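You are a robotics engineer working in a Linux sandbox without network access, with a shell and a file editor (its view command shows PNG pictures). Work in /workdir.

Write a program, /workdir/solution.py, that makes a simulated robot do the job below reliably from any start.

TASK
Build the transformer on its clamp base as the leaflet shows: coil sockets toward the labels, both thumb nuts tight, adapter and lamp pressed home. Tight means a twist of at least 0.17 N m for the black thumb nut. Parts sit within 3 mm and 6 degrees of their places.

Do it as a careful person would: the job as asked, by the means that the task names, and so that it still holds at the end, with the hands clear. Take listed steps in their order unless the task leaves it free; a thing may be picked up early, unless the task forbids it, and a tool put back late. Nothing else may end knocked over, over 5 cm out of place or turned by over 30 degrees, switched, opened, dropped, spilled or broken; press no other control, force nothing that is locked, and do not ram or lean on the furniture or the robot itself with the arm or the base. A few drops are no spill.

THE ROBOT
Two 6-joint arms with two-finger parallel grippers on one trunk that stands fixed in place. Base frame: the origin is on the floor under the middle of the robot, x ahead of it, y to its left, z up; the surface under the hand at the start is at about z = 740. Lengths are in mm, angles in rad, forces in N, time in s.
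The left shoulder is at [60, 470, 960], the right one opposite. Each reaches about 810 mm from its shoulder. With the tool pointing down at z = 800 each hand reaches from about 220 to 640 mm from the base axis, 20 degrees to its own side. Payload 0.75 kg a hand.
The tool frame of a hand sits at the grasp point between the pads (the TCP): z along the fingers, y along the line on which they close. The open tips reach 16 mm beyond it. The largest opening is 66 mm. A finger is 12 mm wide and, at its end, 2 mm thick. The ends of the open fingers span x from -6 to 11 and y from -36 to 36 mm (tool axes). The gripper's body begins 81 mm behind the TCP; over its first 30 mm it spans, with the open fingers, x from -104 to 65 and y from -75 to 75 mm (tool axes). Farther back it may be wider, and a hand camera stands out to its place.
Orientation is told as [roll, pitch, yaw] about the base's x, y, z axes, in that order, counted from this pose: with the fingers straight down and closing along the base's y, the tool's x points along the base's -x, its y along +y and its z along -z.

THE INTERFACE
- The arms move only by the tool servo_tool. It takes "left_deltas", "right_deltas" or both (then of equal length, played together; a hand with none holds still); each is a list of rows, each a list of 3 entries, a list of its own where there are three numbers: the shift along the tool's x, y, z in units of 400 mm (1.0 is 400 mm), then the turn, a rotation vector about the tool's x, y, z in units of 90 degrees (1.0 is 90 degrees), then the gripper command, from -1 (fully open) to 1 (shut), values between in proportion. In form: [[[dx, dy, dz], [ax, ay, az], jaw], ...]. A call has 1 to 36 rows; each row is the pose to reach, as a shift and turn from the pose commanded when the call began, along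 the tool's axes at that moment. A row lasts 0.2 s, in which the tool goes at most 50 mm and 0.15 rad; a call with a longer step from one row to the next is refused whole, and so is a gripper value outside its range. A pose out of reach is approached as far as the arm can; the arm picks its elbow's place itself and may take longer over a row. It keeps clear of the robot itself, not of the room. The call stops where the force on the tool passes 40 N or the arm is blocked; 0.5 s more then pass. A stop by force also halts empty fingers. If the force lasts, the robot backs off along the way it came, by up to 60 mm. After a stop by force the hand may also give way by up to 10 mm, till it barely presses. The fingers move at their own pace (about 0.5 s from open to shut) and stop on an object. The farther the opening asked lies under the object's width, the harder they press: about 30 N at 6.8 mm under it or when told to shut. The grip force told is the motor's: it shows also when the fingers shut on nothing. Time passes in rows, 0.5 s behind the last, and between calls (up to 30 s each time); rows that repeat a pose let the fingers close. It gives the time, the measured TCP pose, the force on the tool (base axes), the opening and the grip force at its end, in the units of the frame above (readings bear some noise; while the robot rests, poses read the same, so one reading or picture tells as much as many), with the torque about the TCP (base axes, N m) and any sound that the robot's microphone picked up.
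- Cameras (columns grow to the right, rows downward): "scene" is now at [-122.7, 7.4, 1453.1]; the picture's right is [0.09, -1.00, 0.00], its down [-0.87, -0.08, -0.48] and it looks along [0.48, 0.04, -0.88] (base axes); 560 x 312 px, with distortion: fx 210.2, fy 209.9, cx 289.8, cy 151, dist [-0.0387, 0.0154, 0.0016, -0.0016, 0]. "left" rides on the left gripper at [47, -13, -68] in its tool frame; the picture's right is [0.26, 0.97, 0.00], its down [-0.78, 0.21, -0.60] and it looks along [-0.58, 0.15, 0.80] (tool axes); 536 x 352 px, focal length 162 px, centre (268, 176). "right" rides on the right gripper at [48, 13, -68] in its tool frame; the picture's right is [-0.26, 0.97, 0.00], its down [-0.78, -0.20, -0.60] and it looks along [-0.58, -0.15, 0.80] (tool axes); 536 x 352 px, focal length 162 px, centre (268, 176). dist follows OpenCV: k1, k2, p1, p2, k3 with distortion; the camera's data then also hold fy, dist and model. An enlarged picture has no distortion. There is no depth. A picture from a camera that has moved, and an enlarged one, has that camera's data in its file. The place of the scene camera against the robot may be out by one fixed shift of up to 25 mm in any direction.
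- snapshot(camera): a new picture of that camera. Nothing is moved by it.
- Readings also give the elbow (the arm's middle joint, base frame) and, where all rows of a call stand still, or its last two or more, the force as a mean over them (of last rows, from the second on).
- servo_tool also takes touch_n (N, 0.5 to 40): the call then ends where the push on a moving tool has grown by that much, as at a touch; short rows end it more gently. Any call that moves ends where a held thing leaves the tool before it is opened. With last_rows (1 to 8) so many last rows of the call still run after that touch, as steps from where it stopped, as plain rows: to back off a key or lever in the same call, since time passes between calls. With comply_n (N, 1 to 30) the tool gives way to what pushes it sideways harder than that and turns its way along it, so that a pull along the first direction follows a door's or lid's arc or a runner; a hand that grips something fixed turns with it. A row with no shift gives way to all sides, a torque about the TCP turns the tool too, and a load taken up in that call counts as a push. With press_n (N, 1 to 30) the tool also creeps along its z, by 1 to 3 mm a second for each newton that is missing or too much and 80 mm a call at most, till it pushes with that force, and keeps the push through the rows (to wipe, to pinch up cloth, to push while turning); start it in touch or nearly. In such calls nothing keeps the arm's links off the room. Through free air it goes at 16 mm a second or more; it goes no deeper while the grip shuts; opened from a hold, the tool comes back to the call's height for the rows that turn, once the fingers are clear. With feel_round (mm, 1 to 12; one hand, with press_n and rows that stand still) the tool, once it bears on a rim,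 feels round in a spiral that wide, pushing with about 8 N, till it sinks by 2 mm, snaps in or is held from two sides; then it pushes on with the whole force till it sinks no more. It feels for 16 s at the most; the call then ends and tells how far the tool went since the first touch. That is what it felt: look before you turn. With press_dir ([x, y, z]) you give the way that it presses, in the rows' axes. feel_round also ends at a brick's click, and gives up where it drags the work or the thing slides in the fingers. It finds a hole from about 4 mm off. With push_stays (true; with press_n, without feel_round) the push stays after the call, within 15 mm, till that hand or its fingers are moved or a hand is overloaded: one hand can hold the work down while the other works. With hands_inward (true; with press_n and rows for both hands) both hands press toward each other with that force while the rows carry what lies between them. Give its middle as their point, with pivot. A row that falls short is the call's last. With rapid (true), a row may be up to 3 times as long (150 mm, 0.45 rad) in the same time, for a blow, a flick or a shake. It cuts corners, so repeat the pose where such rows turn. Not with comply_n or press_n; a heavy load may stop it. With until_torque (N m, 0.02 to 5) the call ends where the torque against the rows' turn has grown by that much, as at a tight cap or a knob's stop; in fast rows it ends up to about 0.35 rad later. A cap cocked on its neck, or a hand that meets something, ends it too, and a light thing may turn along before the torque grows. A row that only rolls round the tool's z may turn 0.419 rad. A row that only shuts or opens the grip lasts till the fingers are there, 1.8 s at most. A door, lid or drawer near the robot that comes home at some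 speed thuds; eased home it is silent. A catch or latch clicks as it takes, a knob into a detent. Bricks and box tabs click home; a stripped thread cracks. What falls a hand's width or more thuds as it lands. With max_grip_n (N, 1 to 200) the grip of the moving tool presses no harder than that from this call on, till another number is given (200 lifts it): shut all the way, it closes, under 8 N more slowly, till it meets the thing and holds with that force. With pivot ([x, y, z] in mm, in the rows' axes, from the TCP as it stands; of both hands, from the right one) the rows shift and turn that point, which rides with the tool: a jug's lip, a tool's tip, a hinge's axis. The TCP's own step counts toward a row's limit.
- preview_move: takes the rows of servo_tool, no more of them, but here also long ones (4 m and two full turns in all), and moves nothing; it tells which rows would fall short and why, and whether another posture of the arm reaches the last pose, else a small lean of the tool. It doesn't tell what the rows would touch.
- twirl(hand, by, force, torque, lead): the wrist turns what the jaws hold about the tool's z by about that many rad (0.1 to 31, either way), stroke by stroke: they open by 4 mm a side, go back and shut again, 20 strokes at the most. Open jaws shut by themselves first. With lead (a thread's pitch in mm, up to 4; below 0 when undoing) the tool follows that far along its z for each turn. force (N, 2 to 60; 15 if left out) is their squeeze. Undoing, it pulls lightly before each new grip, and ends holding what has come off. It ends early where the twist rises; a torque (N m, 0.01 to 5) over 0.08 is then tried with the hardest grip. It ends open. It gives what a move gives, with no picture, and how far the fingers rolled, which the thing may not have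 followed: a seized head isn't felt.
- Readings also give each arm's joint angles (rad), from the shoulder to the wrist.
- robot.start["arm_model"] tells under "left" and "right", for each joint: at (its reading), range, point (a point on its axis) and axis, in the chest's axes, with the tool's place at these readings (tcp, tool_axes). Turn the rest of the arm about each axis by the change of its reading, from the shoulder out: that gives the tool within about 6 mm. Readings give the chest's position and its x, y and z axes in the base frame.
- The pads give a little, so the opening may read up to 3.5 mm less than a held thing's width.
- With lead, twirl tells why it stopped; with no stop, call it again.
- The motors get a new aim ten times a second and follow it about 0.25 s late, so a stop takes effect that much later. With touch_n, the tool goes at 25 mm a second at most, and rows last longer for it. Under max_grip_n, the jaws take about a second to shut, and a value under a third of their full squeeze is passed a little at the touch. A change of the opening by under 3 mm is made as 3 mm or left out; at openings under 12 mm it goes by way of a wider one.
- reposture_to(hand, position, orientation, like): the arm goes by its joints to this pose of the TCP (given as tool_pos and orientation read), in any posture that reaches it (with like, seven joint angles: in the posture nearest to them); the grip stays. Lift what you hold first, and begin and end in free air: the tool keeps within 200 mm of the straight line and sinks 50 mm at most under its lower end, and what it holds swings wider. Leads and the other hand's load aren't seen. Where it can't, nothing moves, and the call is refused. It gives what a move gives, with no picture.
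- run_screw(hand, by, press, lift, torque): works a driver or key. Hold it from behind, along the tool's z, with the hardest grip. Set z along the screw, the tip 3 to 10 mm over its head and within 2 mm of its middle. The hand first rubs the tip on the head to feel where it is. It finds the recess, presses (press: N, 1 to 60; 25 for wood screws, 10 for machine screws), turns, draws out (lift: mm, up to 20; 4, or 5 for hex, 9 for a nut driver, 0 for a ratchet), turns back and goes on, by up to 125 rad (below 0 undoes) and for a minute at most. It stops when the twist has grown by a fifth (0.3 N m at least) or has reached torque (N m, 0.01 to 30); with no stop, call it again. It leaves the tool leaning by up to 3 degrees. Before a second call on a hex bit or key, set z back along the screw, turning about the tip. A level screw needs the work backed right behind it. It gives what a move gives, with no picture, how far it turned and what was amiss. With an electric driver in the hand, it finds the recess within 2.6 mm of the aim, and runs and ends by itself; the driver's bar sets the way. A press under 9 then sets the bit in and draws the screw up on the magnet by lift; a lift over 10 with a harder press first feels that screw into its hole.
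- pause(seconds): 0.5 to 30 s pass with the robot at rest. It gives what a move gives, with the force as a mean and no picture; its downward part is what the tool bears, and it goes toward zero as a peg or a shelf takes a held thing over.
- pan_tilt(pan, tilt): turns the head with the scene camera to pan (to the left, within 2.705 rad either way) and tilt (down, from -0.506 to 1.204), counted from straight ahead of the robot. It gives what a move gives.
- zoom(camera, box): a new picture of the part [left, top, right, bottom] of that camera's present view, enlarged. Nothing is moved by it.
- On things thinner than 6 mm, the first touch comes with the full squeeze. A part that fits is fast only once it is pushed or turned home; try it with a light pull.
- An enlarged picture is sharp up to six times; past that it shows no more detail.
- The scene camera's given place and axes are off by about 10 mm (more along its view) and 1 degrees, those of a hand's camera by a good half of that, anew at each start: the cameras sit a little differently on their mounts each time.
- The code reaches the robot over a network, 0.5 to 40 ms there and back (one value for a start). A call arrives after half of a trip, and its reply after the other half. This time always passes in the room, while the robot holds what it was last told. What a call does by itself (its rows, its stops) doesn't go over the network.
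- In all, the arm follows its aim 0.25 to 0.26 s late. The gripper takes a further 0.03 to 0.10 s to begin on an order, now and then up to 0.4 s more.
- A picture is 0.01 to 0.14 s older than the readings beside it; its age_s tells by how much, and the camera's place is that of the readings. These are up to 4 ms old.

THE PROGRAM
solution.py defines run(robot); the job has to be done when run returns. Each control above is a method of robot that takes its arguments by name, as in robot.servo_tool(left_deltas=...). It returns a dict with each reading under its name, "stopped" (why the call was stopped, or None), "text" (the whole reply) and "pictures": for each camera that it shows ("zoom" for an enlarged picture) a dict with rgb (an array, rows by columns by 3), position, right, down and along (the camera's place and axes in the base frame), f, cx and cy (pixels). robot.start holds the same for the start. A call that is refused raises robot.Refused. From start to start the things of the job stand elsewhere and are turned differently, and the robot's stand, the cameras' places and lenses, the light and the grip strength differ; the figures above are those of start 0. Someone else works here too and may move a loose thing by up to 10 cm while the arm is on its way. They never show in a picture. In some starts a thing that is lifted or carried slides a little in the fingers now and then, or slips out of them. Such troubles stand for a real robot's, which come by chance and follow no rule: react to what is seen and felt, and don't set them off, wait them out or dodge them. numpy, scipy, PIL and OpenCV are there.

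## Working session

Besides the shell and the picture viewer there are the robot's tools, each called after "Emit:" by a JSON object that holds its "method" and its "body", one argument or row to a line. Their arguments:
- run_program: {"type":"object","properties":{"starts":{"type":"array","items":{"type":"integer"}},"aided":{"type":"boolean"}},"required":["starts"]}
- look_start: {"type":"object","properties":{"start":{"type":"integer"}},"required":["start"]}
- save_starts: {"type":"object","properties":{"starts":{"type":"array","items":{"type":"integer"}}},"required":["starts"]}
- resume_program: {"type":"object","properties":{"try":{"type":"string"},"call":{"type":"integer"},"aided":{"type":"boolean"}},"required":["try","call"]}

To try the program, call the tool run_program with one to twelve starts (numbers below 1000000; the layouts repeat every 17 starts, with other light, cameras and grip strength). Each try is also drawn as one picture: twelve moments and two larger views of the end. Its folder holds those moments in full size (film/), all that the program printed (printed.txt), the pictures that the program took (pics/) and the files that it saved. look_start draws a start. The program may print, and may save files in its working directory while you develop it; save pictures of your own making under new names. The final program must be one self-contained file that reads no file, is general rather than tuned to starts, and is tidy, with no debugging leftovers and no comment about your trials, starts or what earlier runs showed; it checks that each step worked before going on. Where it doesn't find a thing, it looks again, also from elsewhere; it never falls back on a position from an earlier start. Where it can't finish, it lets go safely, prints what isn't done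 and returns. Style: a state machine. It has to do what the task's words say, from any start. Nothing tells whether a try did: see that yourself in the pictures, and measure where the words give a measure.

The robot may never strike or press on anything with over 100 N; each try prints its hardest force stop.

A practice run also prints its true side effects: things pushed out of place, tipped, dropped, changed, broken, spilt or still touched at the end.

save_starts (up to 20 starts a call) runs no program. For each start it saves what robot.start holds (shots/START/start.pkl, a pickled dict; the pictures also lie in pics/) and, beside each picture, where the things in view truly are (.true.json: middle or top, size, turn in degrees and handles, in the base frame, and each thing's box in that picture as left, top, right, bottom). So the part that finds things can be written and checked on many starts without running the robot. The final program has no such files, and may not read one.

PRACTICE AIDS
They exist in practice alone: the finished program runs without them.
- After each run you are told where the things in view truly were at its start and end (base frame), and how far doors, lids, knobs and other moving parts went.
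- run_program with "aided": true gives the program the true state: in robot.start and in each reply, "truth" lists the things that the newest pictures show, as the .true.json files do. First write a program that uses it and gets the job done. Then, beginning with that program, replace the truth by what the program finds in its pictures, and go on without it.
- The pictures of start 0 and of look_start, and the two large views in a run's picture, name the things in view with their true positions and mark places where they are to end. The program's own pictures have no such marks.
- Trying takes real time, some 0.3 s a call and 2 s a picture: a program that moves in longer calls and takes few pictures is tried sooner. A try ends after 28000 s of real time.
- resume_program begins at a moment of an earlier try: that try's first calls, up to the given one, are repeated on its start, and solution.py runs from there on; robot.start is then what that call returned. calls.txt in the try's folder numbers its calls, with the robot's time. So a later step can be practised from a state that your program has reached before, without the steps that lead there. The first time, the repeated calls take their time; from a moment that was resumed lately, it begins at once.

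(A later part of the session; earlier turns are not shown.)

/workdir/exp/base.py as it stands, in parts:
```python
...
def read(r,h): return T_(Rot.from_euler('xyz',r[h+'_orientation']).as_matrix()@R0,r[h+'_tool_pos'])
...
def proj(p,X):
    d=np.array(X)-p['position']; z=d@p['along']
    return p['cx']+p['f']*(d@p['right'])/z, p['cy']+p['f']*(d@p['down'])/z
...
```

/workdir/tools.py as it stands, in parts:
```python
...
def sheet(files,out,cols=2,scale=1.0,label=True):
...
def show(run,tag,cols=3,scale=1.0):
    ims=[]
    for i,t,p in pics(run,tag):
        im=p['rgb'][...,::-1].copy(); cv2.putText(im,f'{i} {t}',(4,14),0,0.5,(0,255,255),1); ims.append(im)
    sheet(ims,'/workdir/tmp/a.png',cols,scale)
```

View /workdir/tmp/a.png

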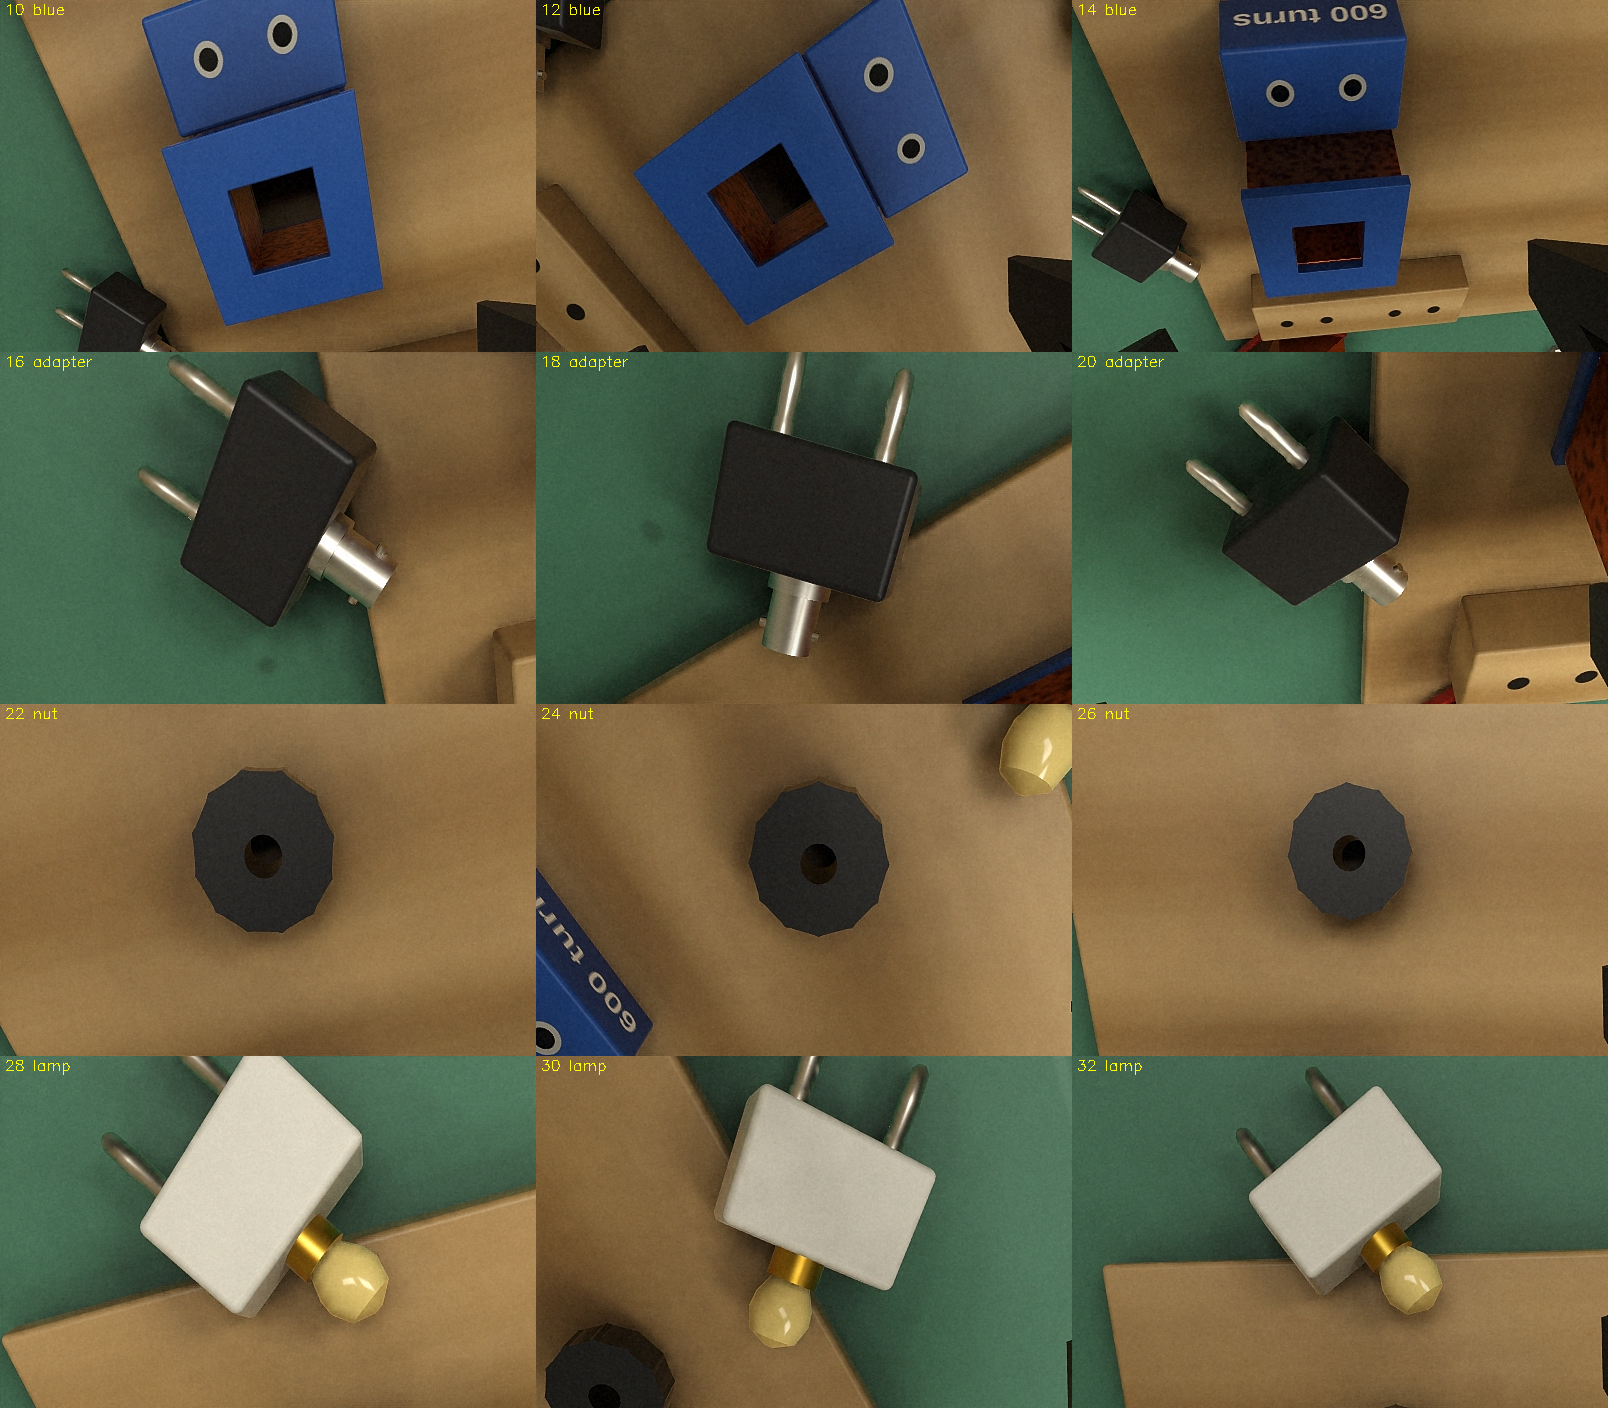

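```bash
cd /workdir; python3 -c "
from tools import *
show('006',['base','post','core','bar','yoke','fing','scene'])"
```

```text
(no output)
```

View /workdir/tmp/a.png

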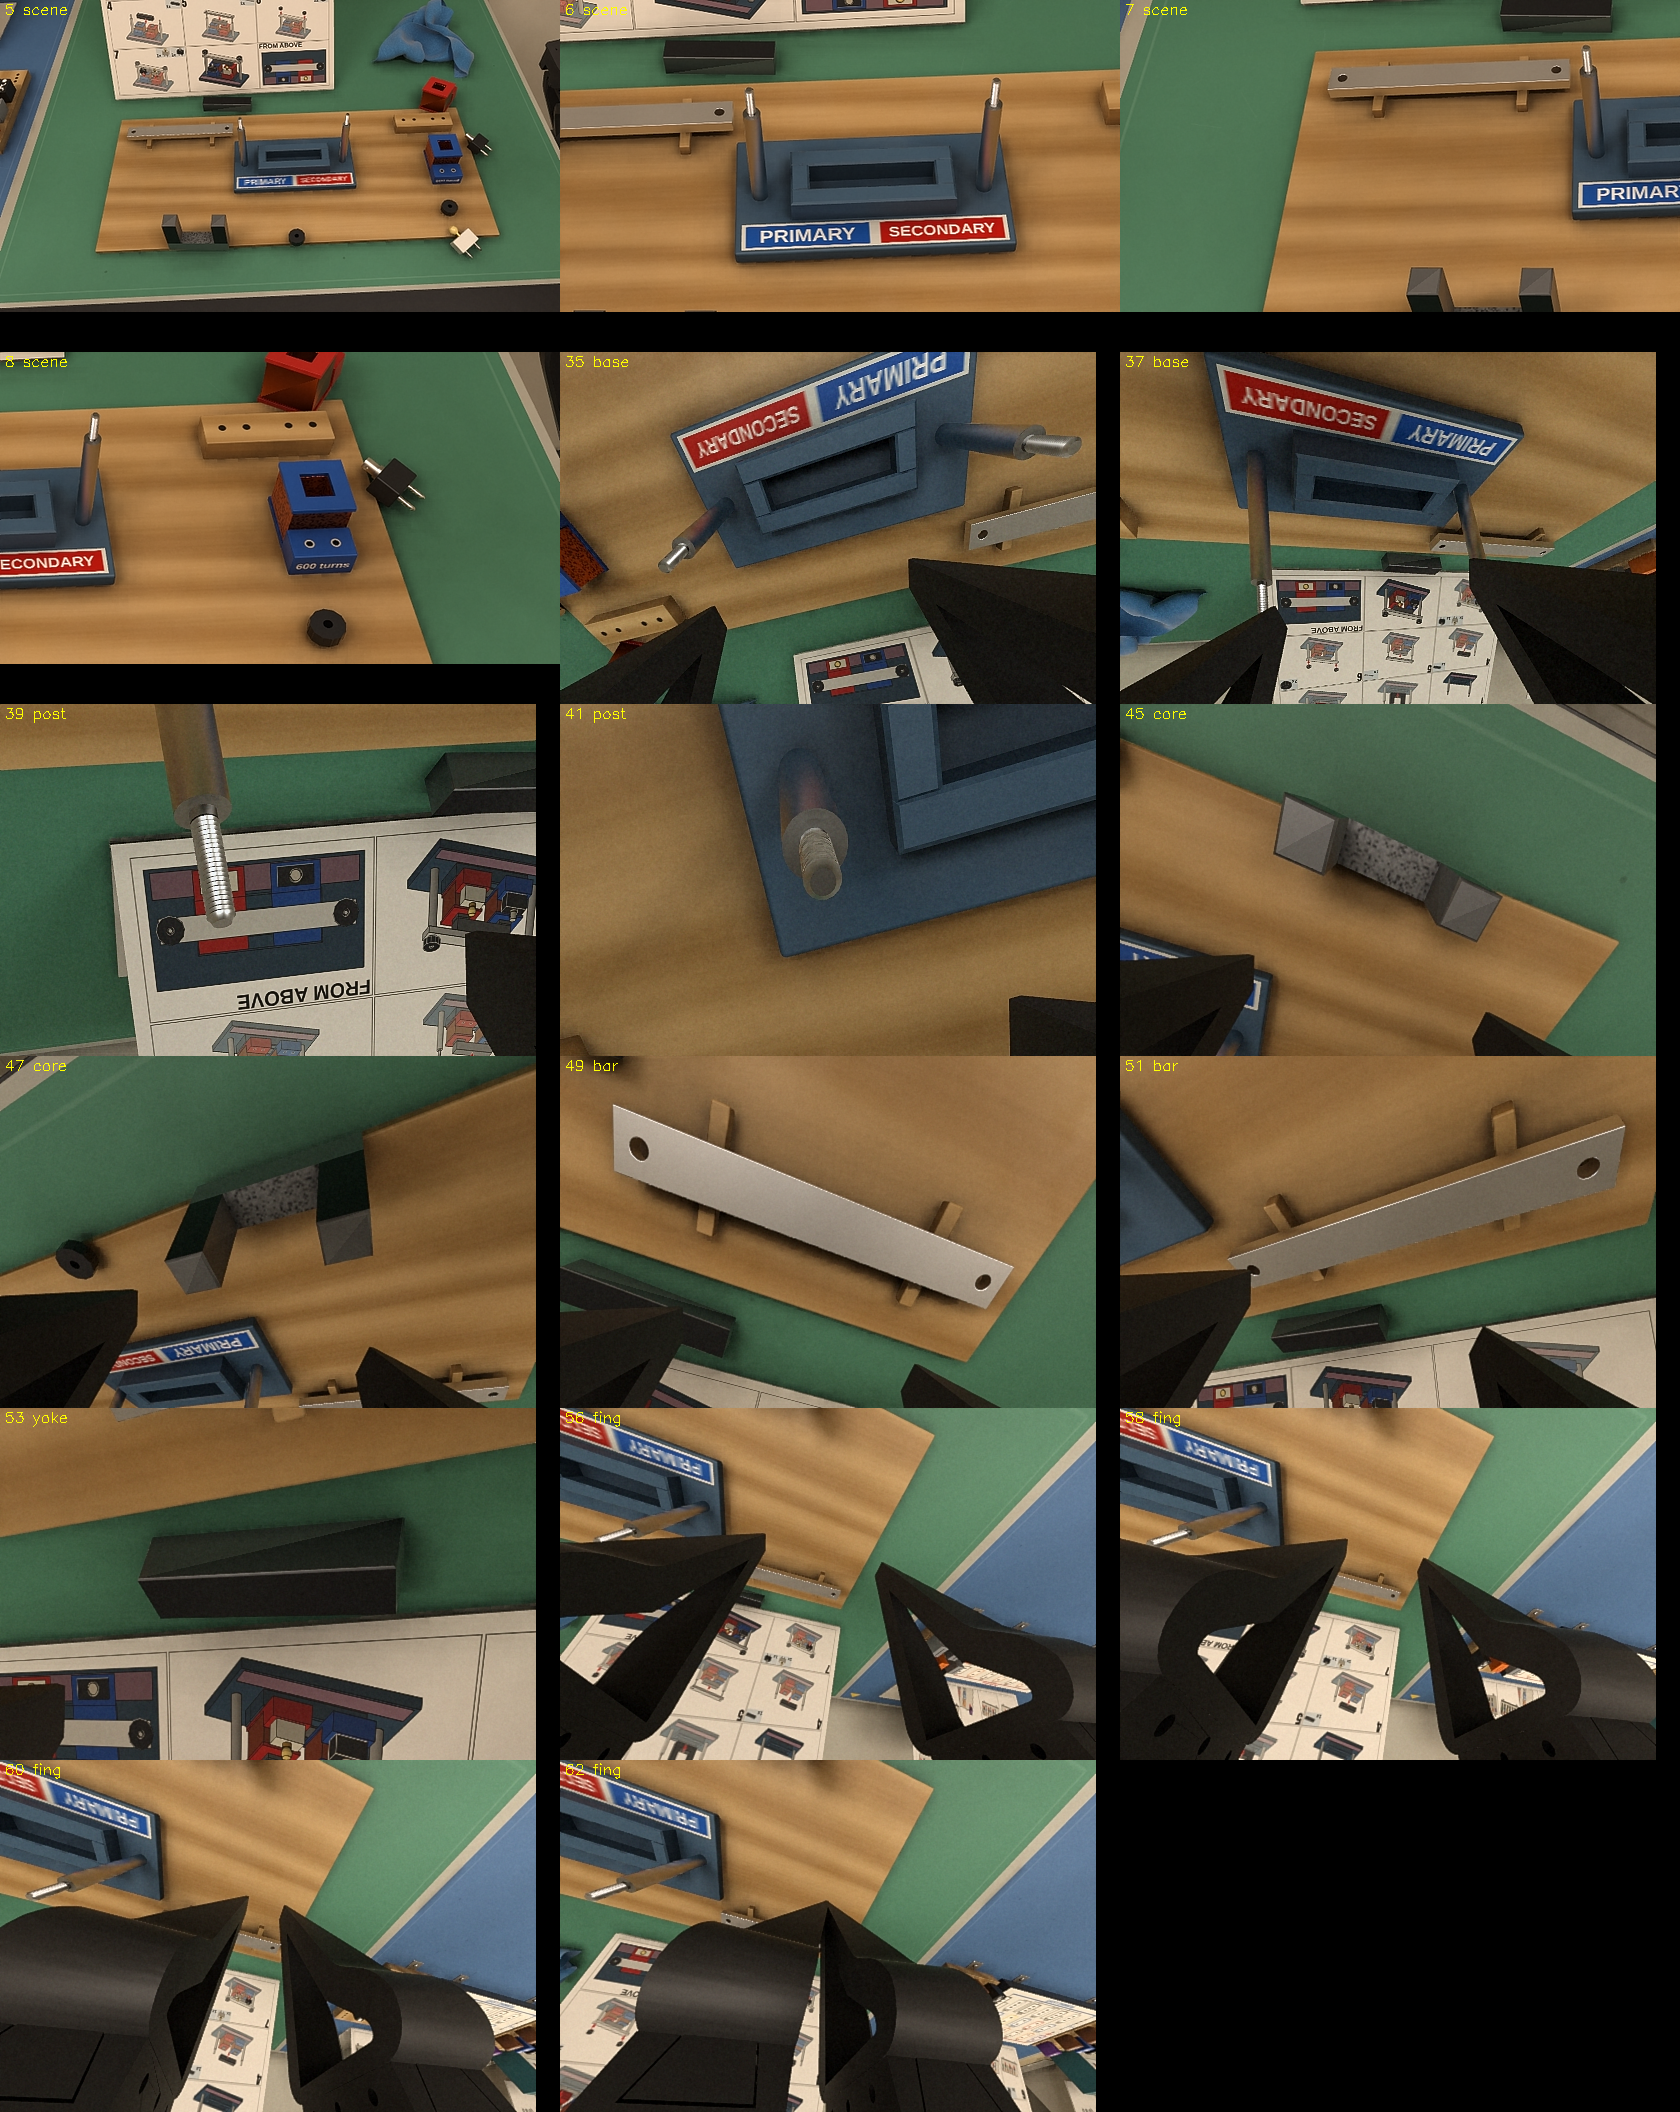

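```bash
cd /workdir; cat > tmp/an2.py <<'E'
exec(open('exp/base.py').read())
import json
ims=[]
for s in range(17):
    st=pickle.load(open(f'shots/{s}/start.pkl','rb'))
    th={t['name']:t for t in json.load(open(f'shots/{s}/pics/000_scene.true.json'))['things']}
    b=np.array(th['transformer kit board']['centre'])
    out=[]
    for c in ('scene','left','right'):
        p=st['pictures'][c]; im=p['rgb'].astype(float)+1
        R,G,B=im[...,0],im[...,1],im[...,2]
        g=(G>1.15*R)&(G>1.1*B)&(G>50)
        P=np.array([[b[0]+x,b[1]+y,749] for x in range(-120,120,8) for y in range(-290,290,8)])
        u,v=proj(p,P); ok=(u>0)&(v>0)&(u<im.shape[1]-1)&(v<im.shape[0]-1); col=im[v[ok].astype(int),u[ok].astype(int)]
        w=(col[:,0]>1.15*col[:,1])&(col[:,1]>1.15*col[:,2])&(col[:,1]>50)
        out.append(str(np.median(col[w],0).astype(int))+str(np.median(im[g],0).astype(int)))
    print(s,*out)
    ims.append(st['pictures']['scene']['rgb'][...,::-1])
from tools import sheet
sheet(ims[1:],'tmp/a.png',4,0.75)
E
PYTHONPATH=. python3 tmp/an2.py
```

```text
Traceback (most recent call last):
  File "/workdir/tmp/an2.py", line 1, in <module>
    exec(open('exp/base.py').read())
    ~~~~^^^^^^^^^^^^^^^^^^^^^^^^^^^^
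  File "<string>", line 1, in <module>
ModuleNotFoundError: No module named 'cv2'
```

View /workdir/tmp/a.png

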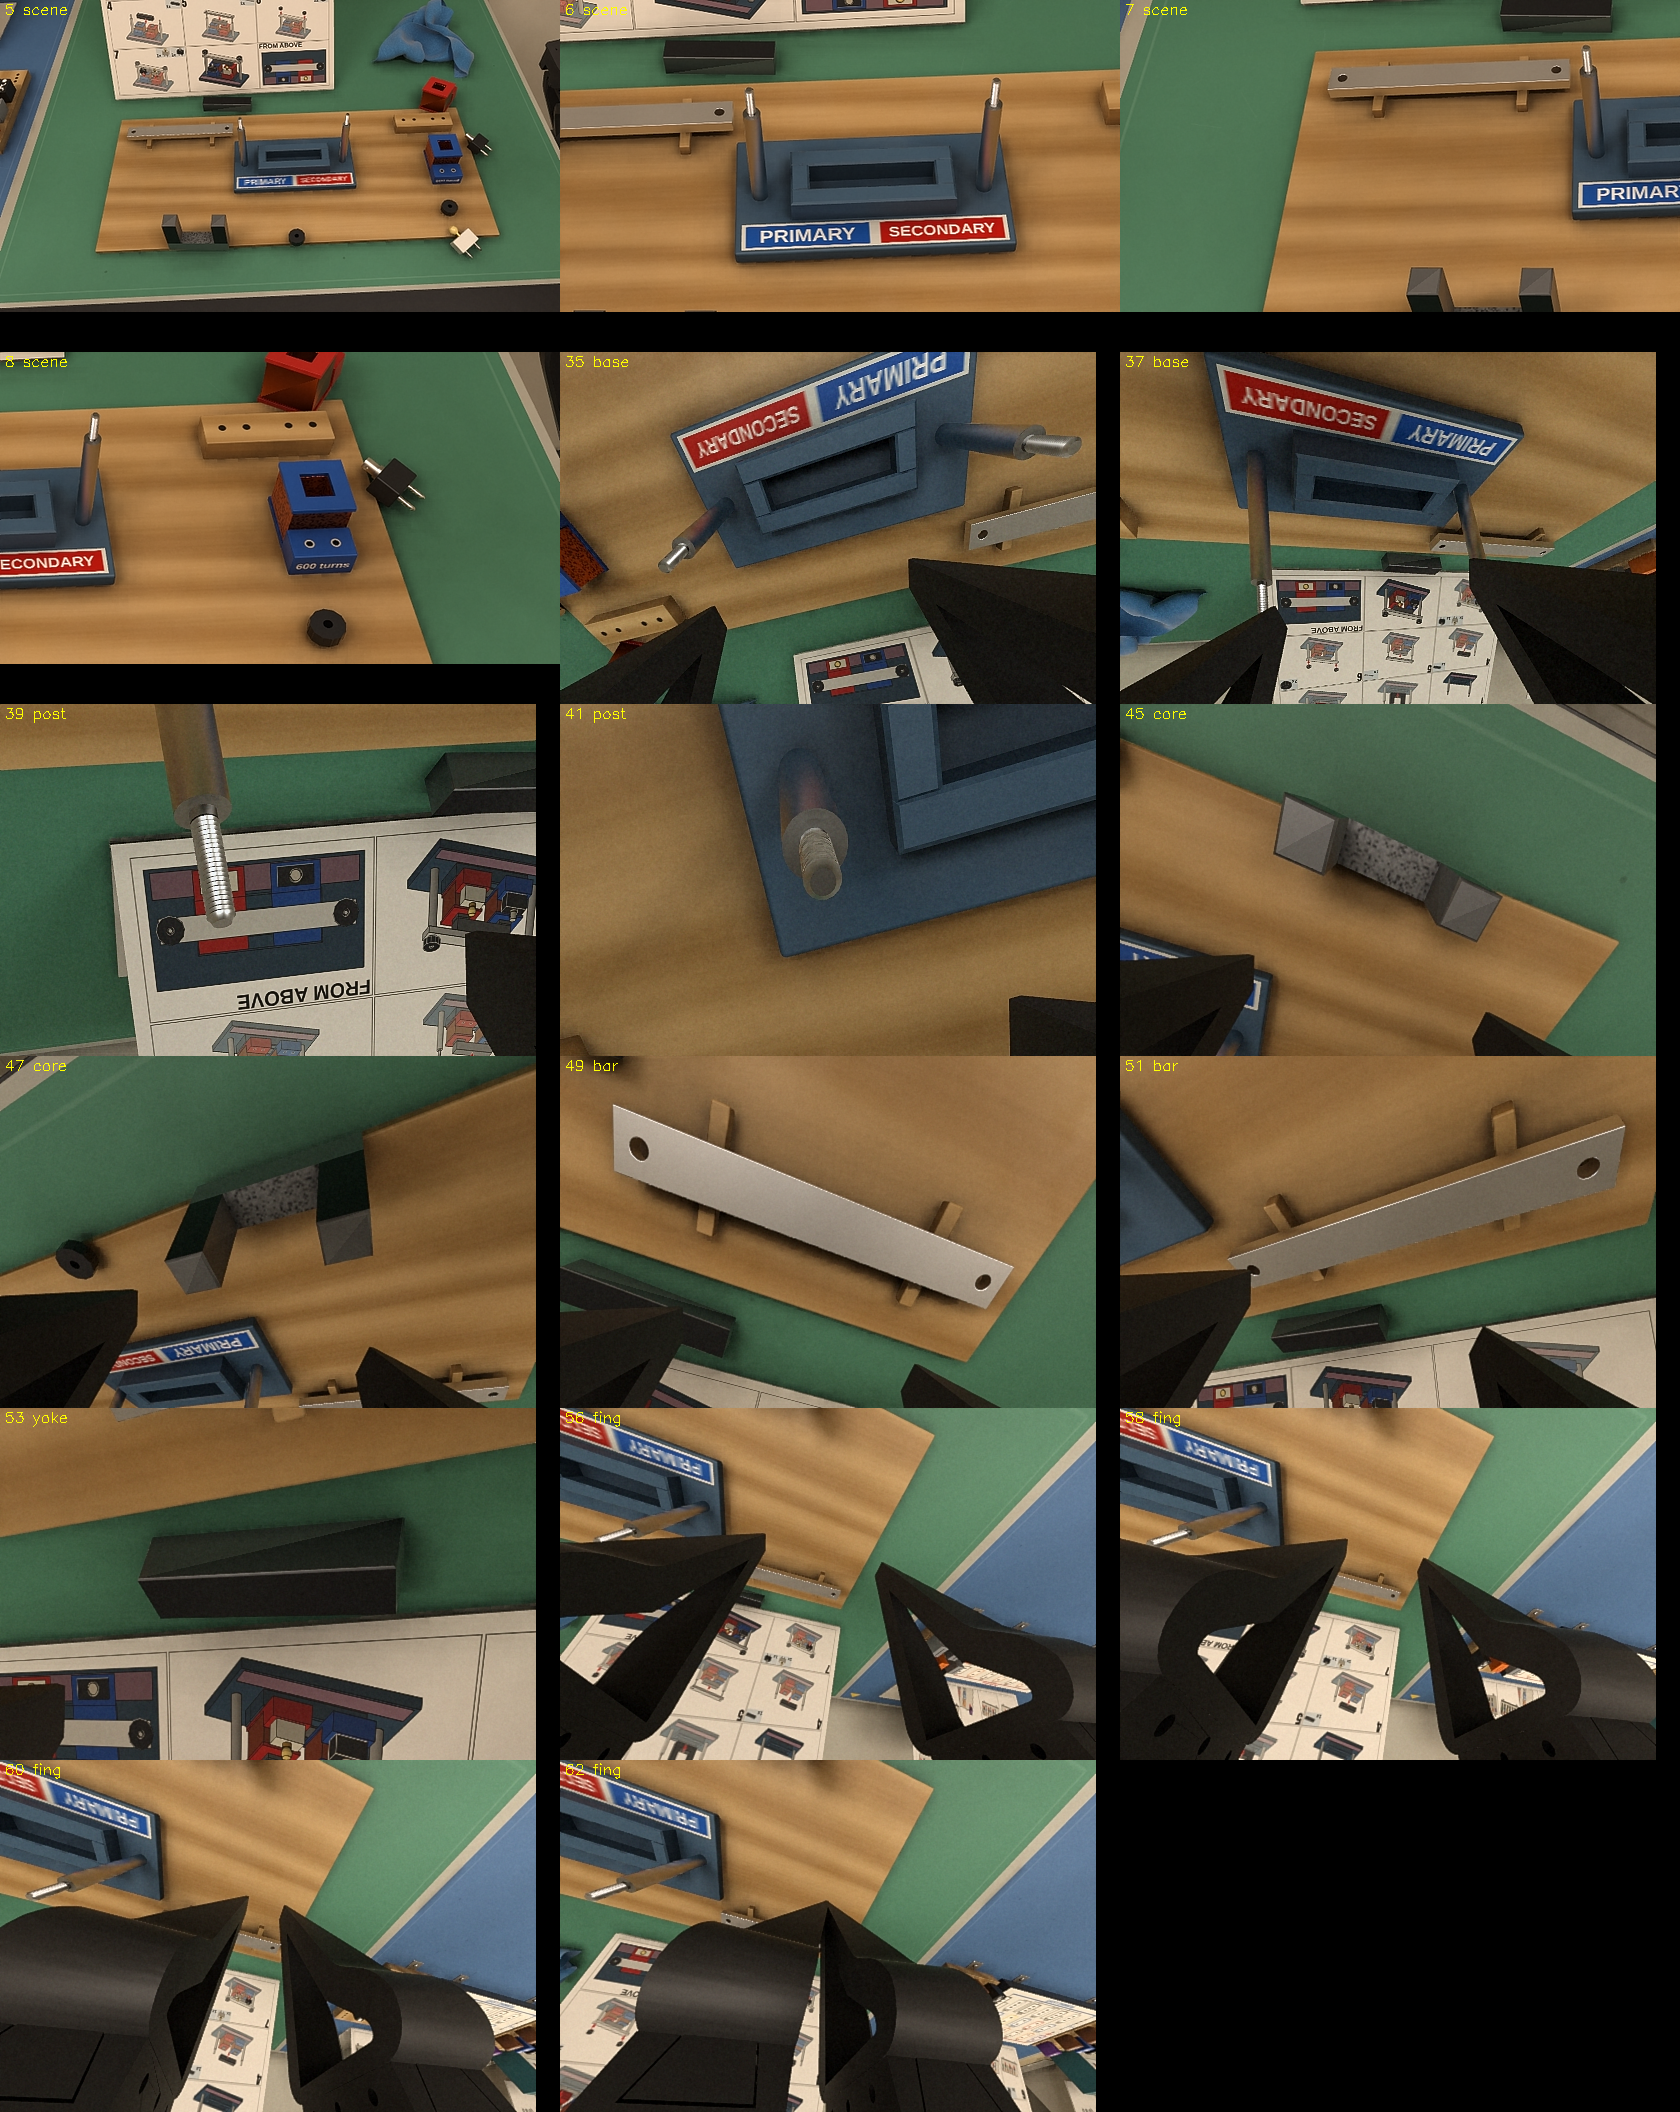

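```bash
cd /workdir; rm tmp/a.png; sed -i '1i import sys; sys.path.insert(0,"/workdir")' tmp/an2.py; python3 tmp/an2.py
```

```text
0 [157 116  68][ 79 116  83] [140 106  65][ 78 112  86] [154 116  70][ 75 110  82]
1 [155 115  67][ 76 113  82] [187 142  86][ 97 140 105] [158 124  75][ 79 118  89]
2 [156 119  69][ 77 120  87] [180 127  76][ 93 129  94] [160 124  75][ 84 126  96]
3 [150 115  68][ 72 110  82] [137 109  66][ 77 116  89] [177 135  79][ 89 129  93]
4 [139 108  63][ 64 101  73] [152 114  68][ 72 107  78] [205 150  90][104 148 107]
5 [164 121  72][ 77 112  82] [142 111  70][ 81 121  94] [153 116  73][ 73 111  84]
6 [177 131  76][ 91 131  94] [174 133  80][ 95 140 105] [176 129  74][ 90 127  91]
7 [165 134  84][ 81 131 102] [163 127  77][ 81 125  94] [183 133  77][ 94 134  97]
8 [178 137  79][ 87 132  95] [138 108  66][ 71 110  82] [152 121  74][ 76 116  89]
9 [156 119  71][ 76 115  85] [149 113  70][ 73 110  83] [163 122  72][ 83 118  88]
10 [155 118  71][ 76 115  86] [161 122  74][ 89 126  96] [158 121  74][ 81 119  91]
11 [145 106  61][ 70 105  76] [159 126  76][ 83 126  96] [141 108  65][ 71 105  79]
12 [134  98  57][66 98 71] [143 106  61][ 78 112  82] [158 119  71][ 83 120  91]
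13 [164 126  74][ 84 127  93] [121  90  52][ 70 101  77] [160 120  72][ 83 122  91]
14 [161 116  67][ 78 112  81] [166 123  73][ 94 130  99] [150 116  72][ 73 113  86]
15 [130  99  61][ 66 103  79] [137 107  66][ 72 112  86] [159 113  65][ 83 116  85]
16 [131 105  65][ 67 109  85] [152 121  76][ 76 119  93] [193 152  95][100 151 117]
```

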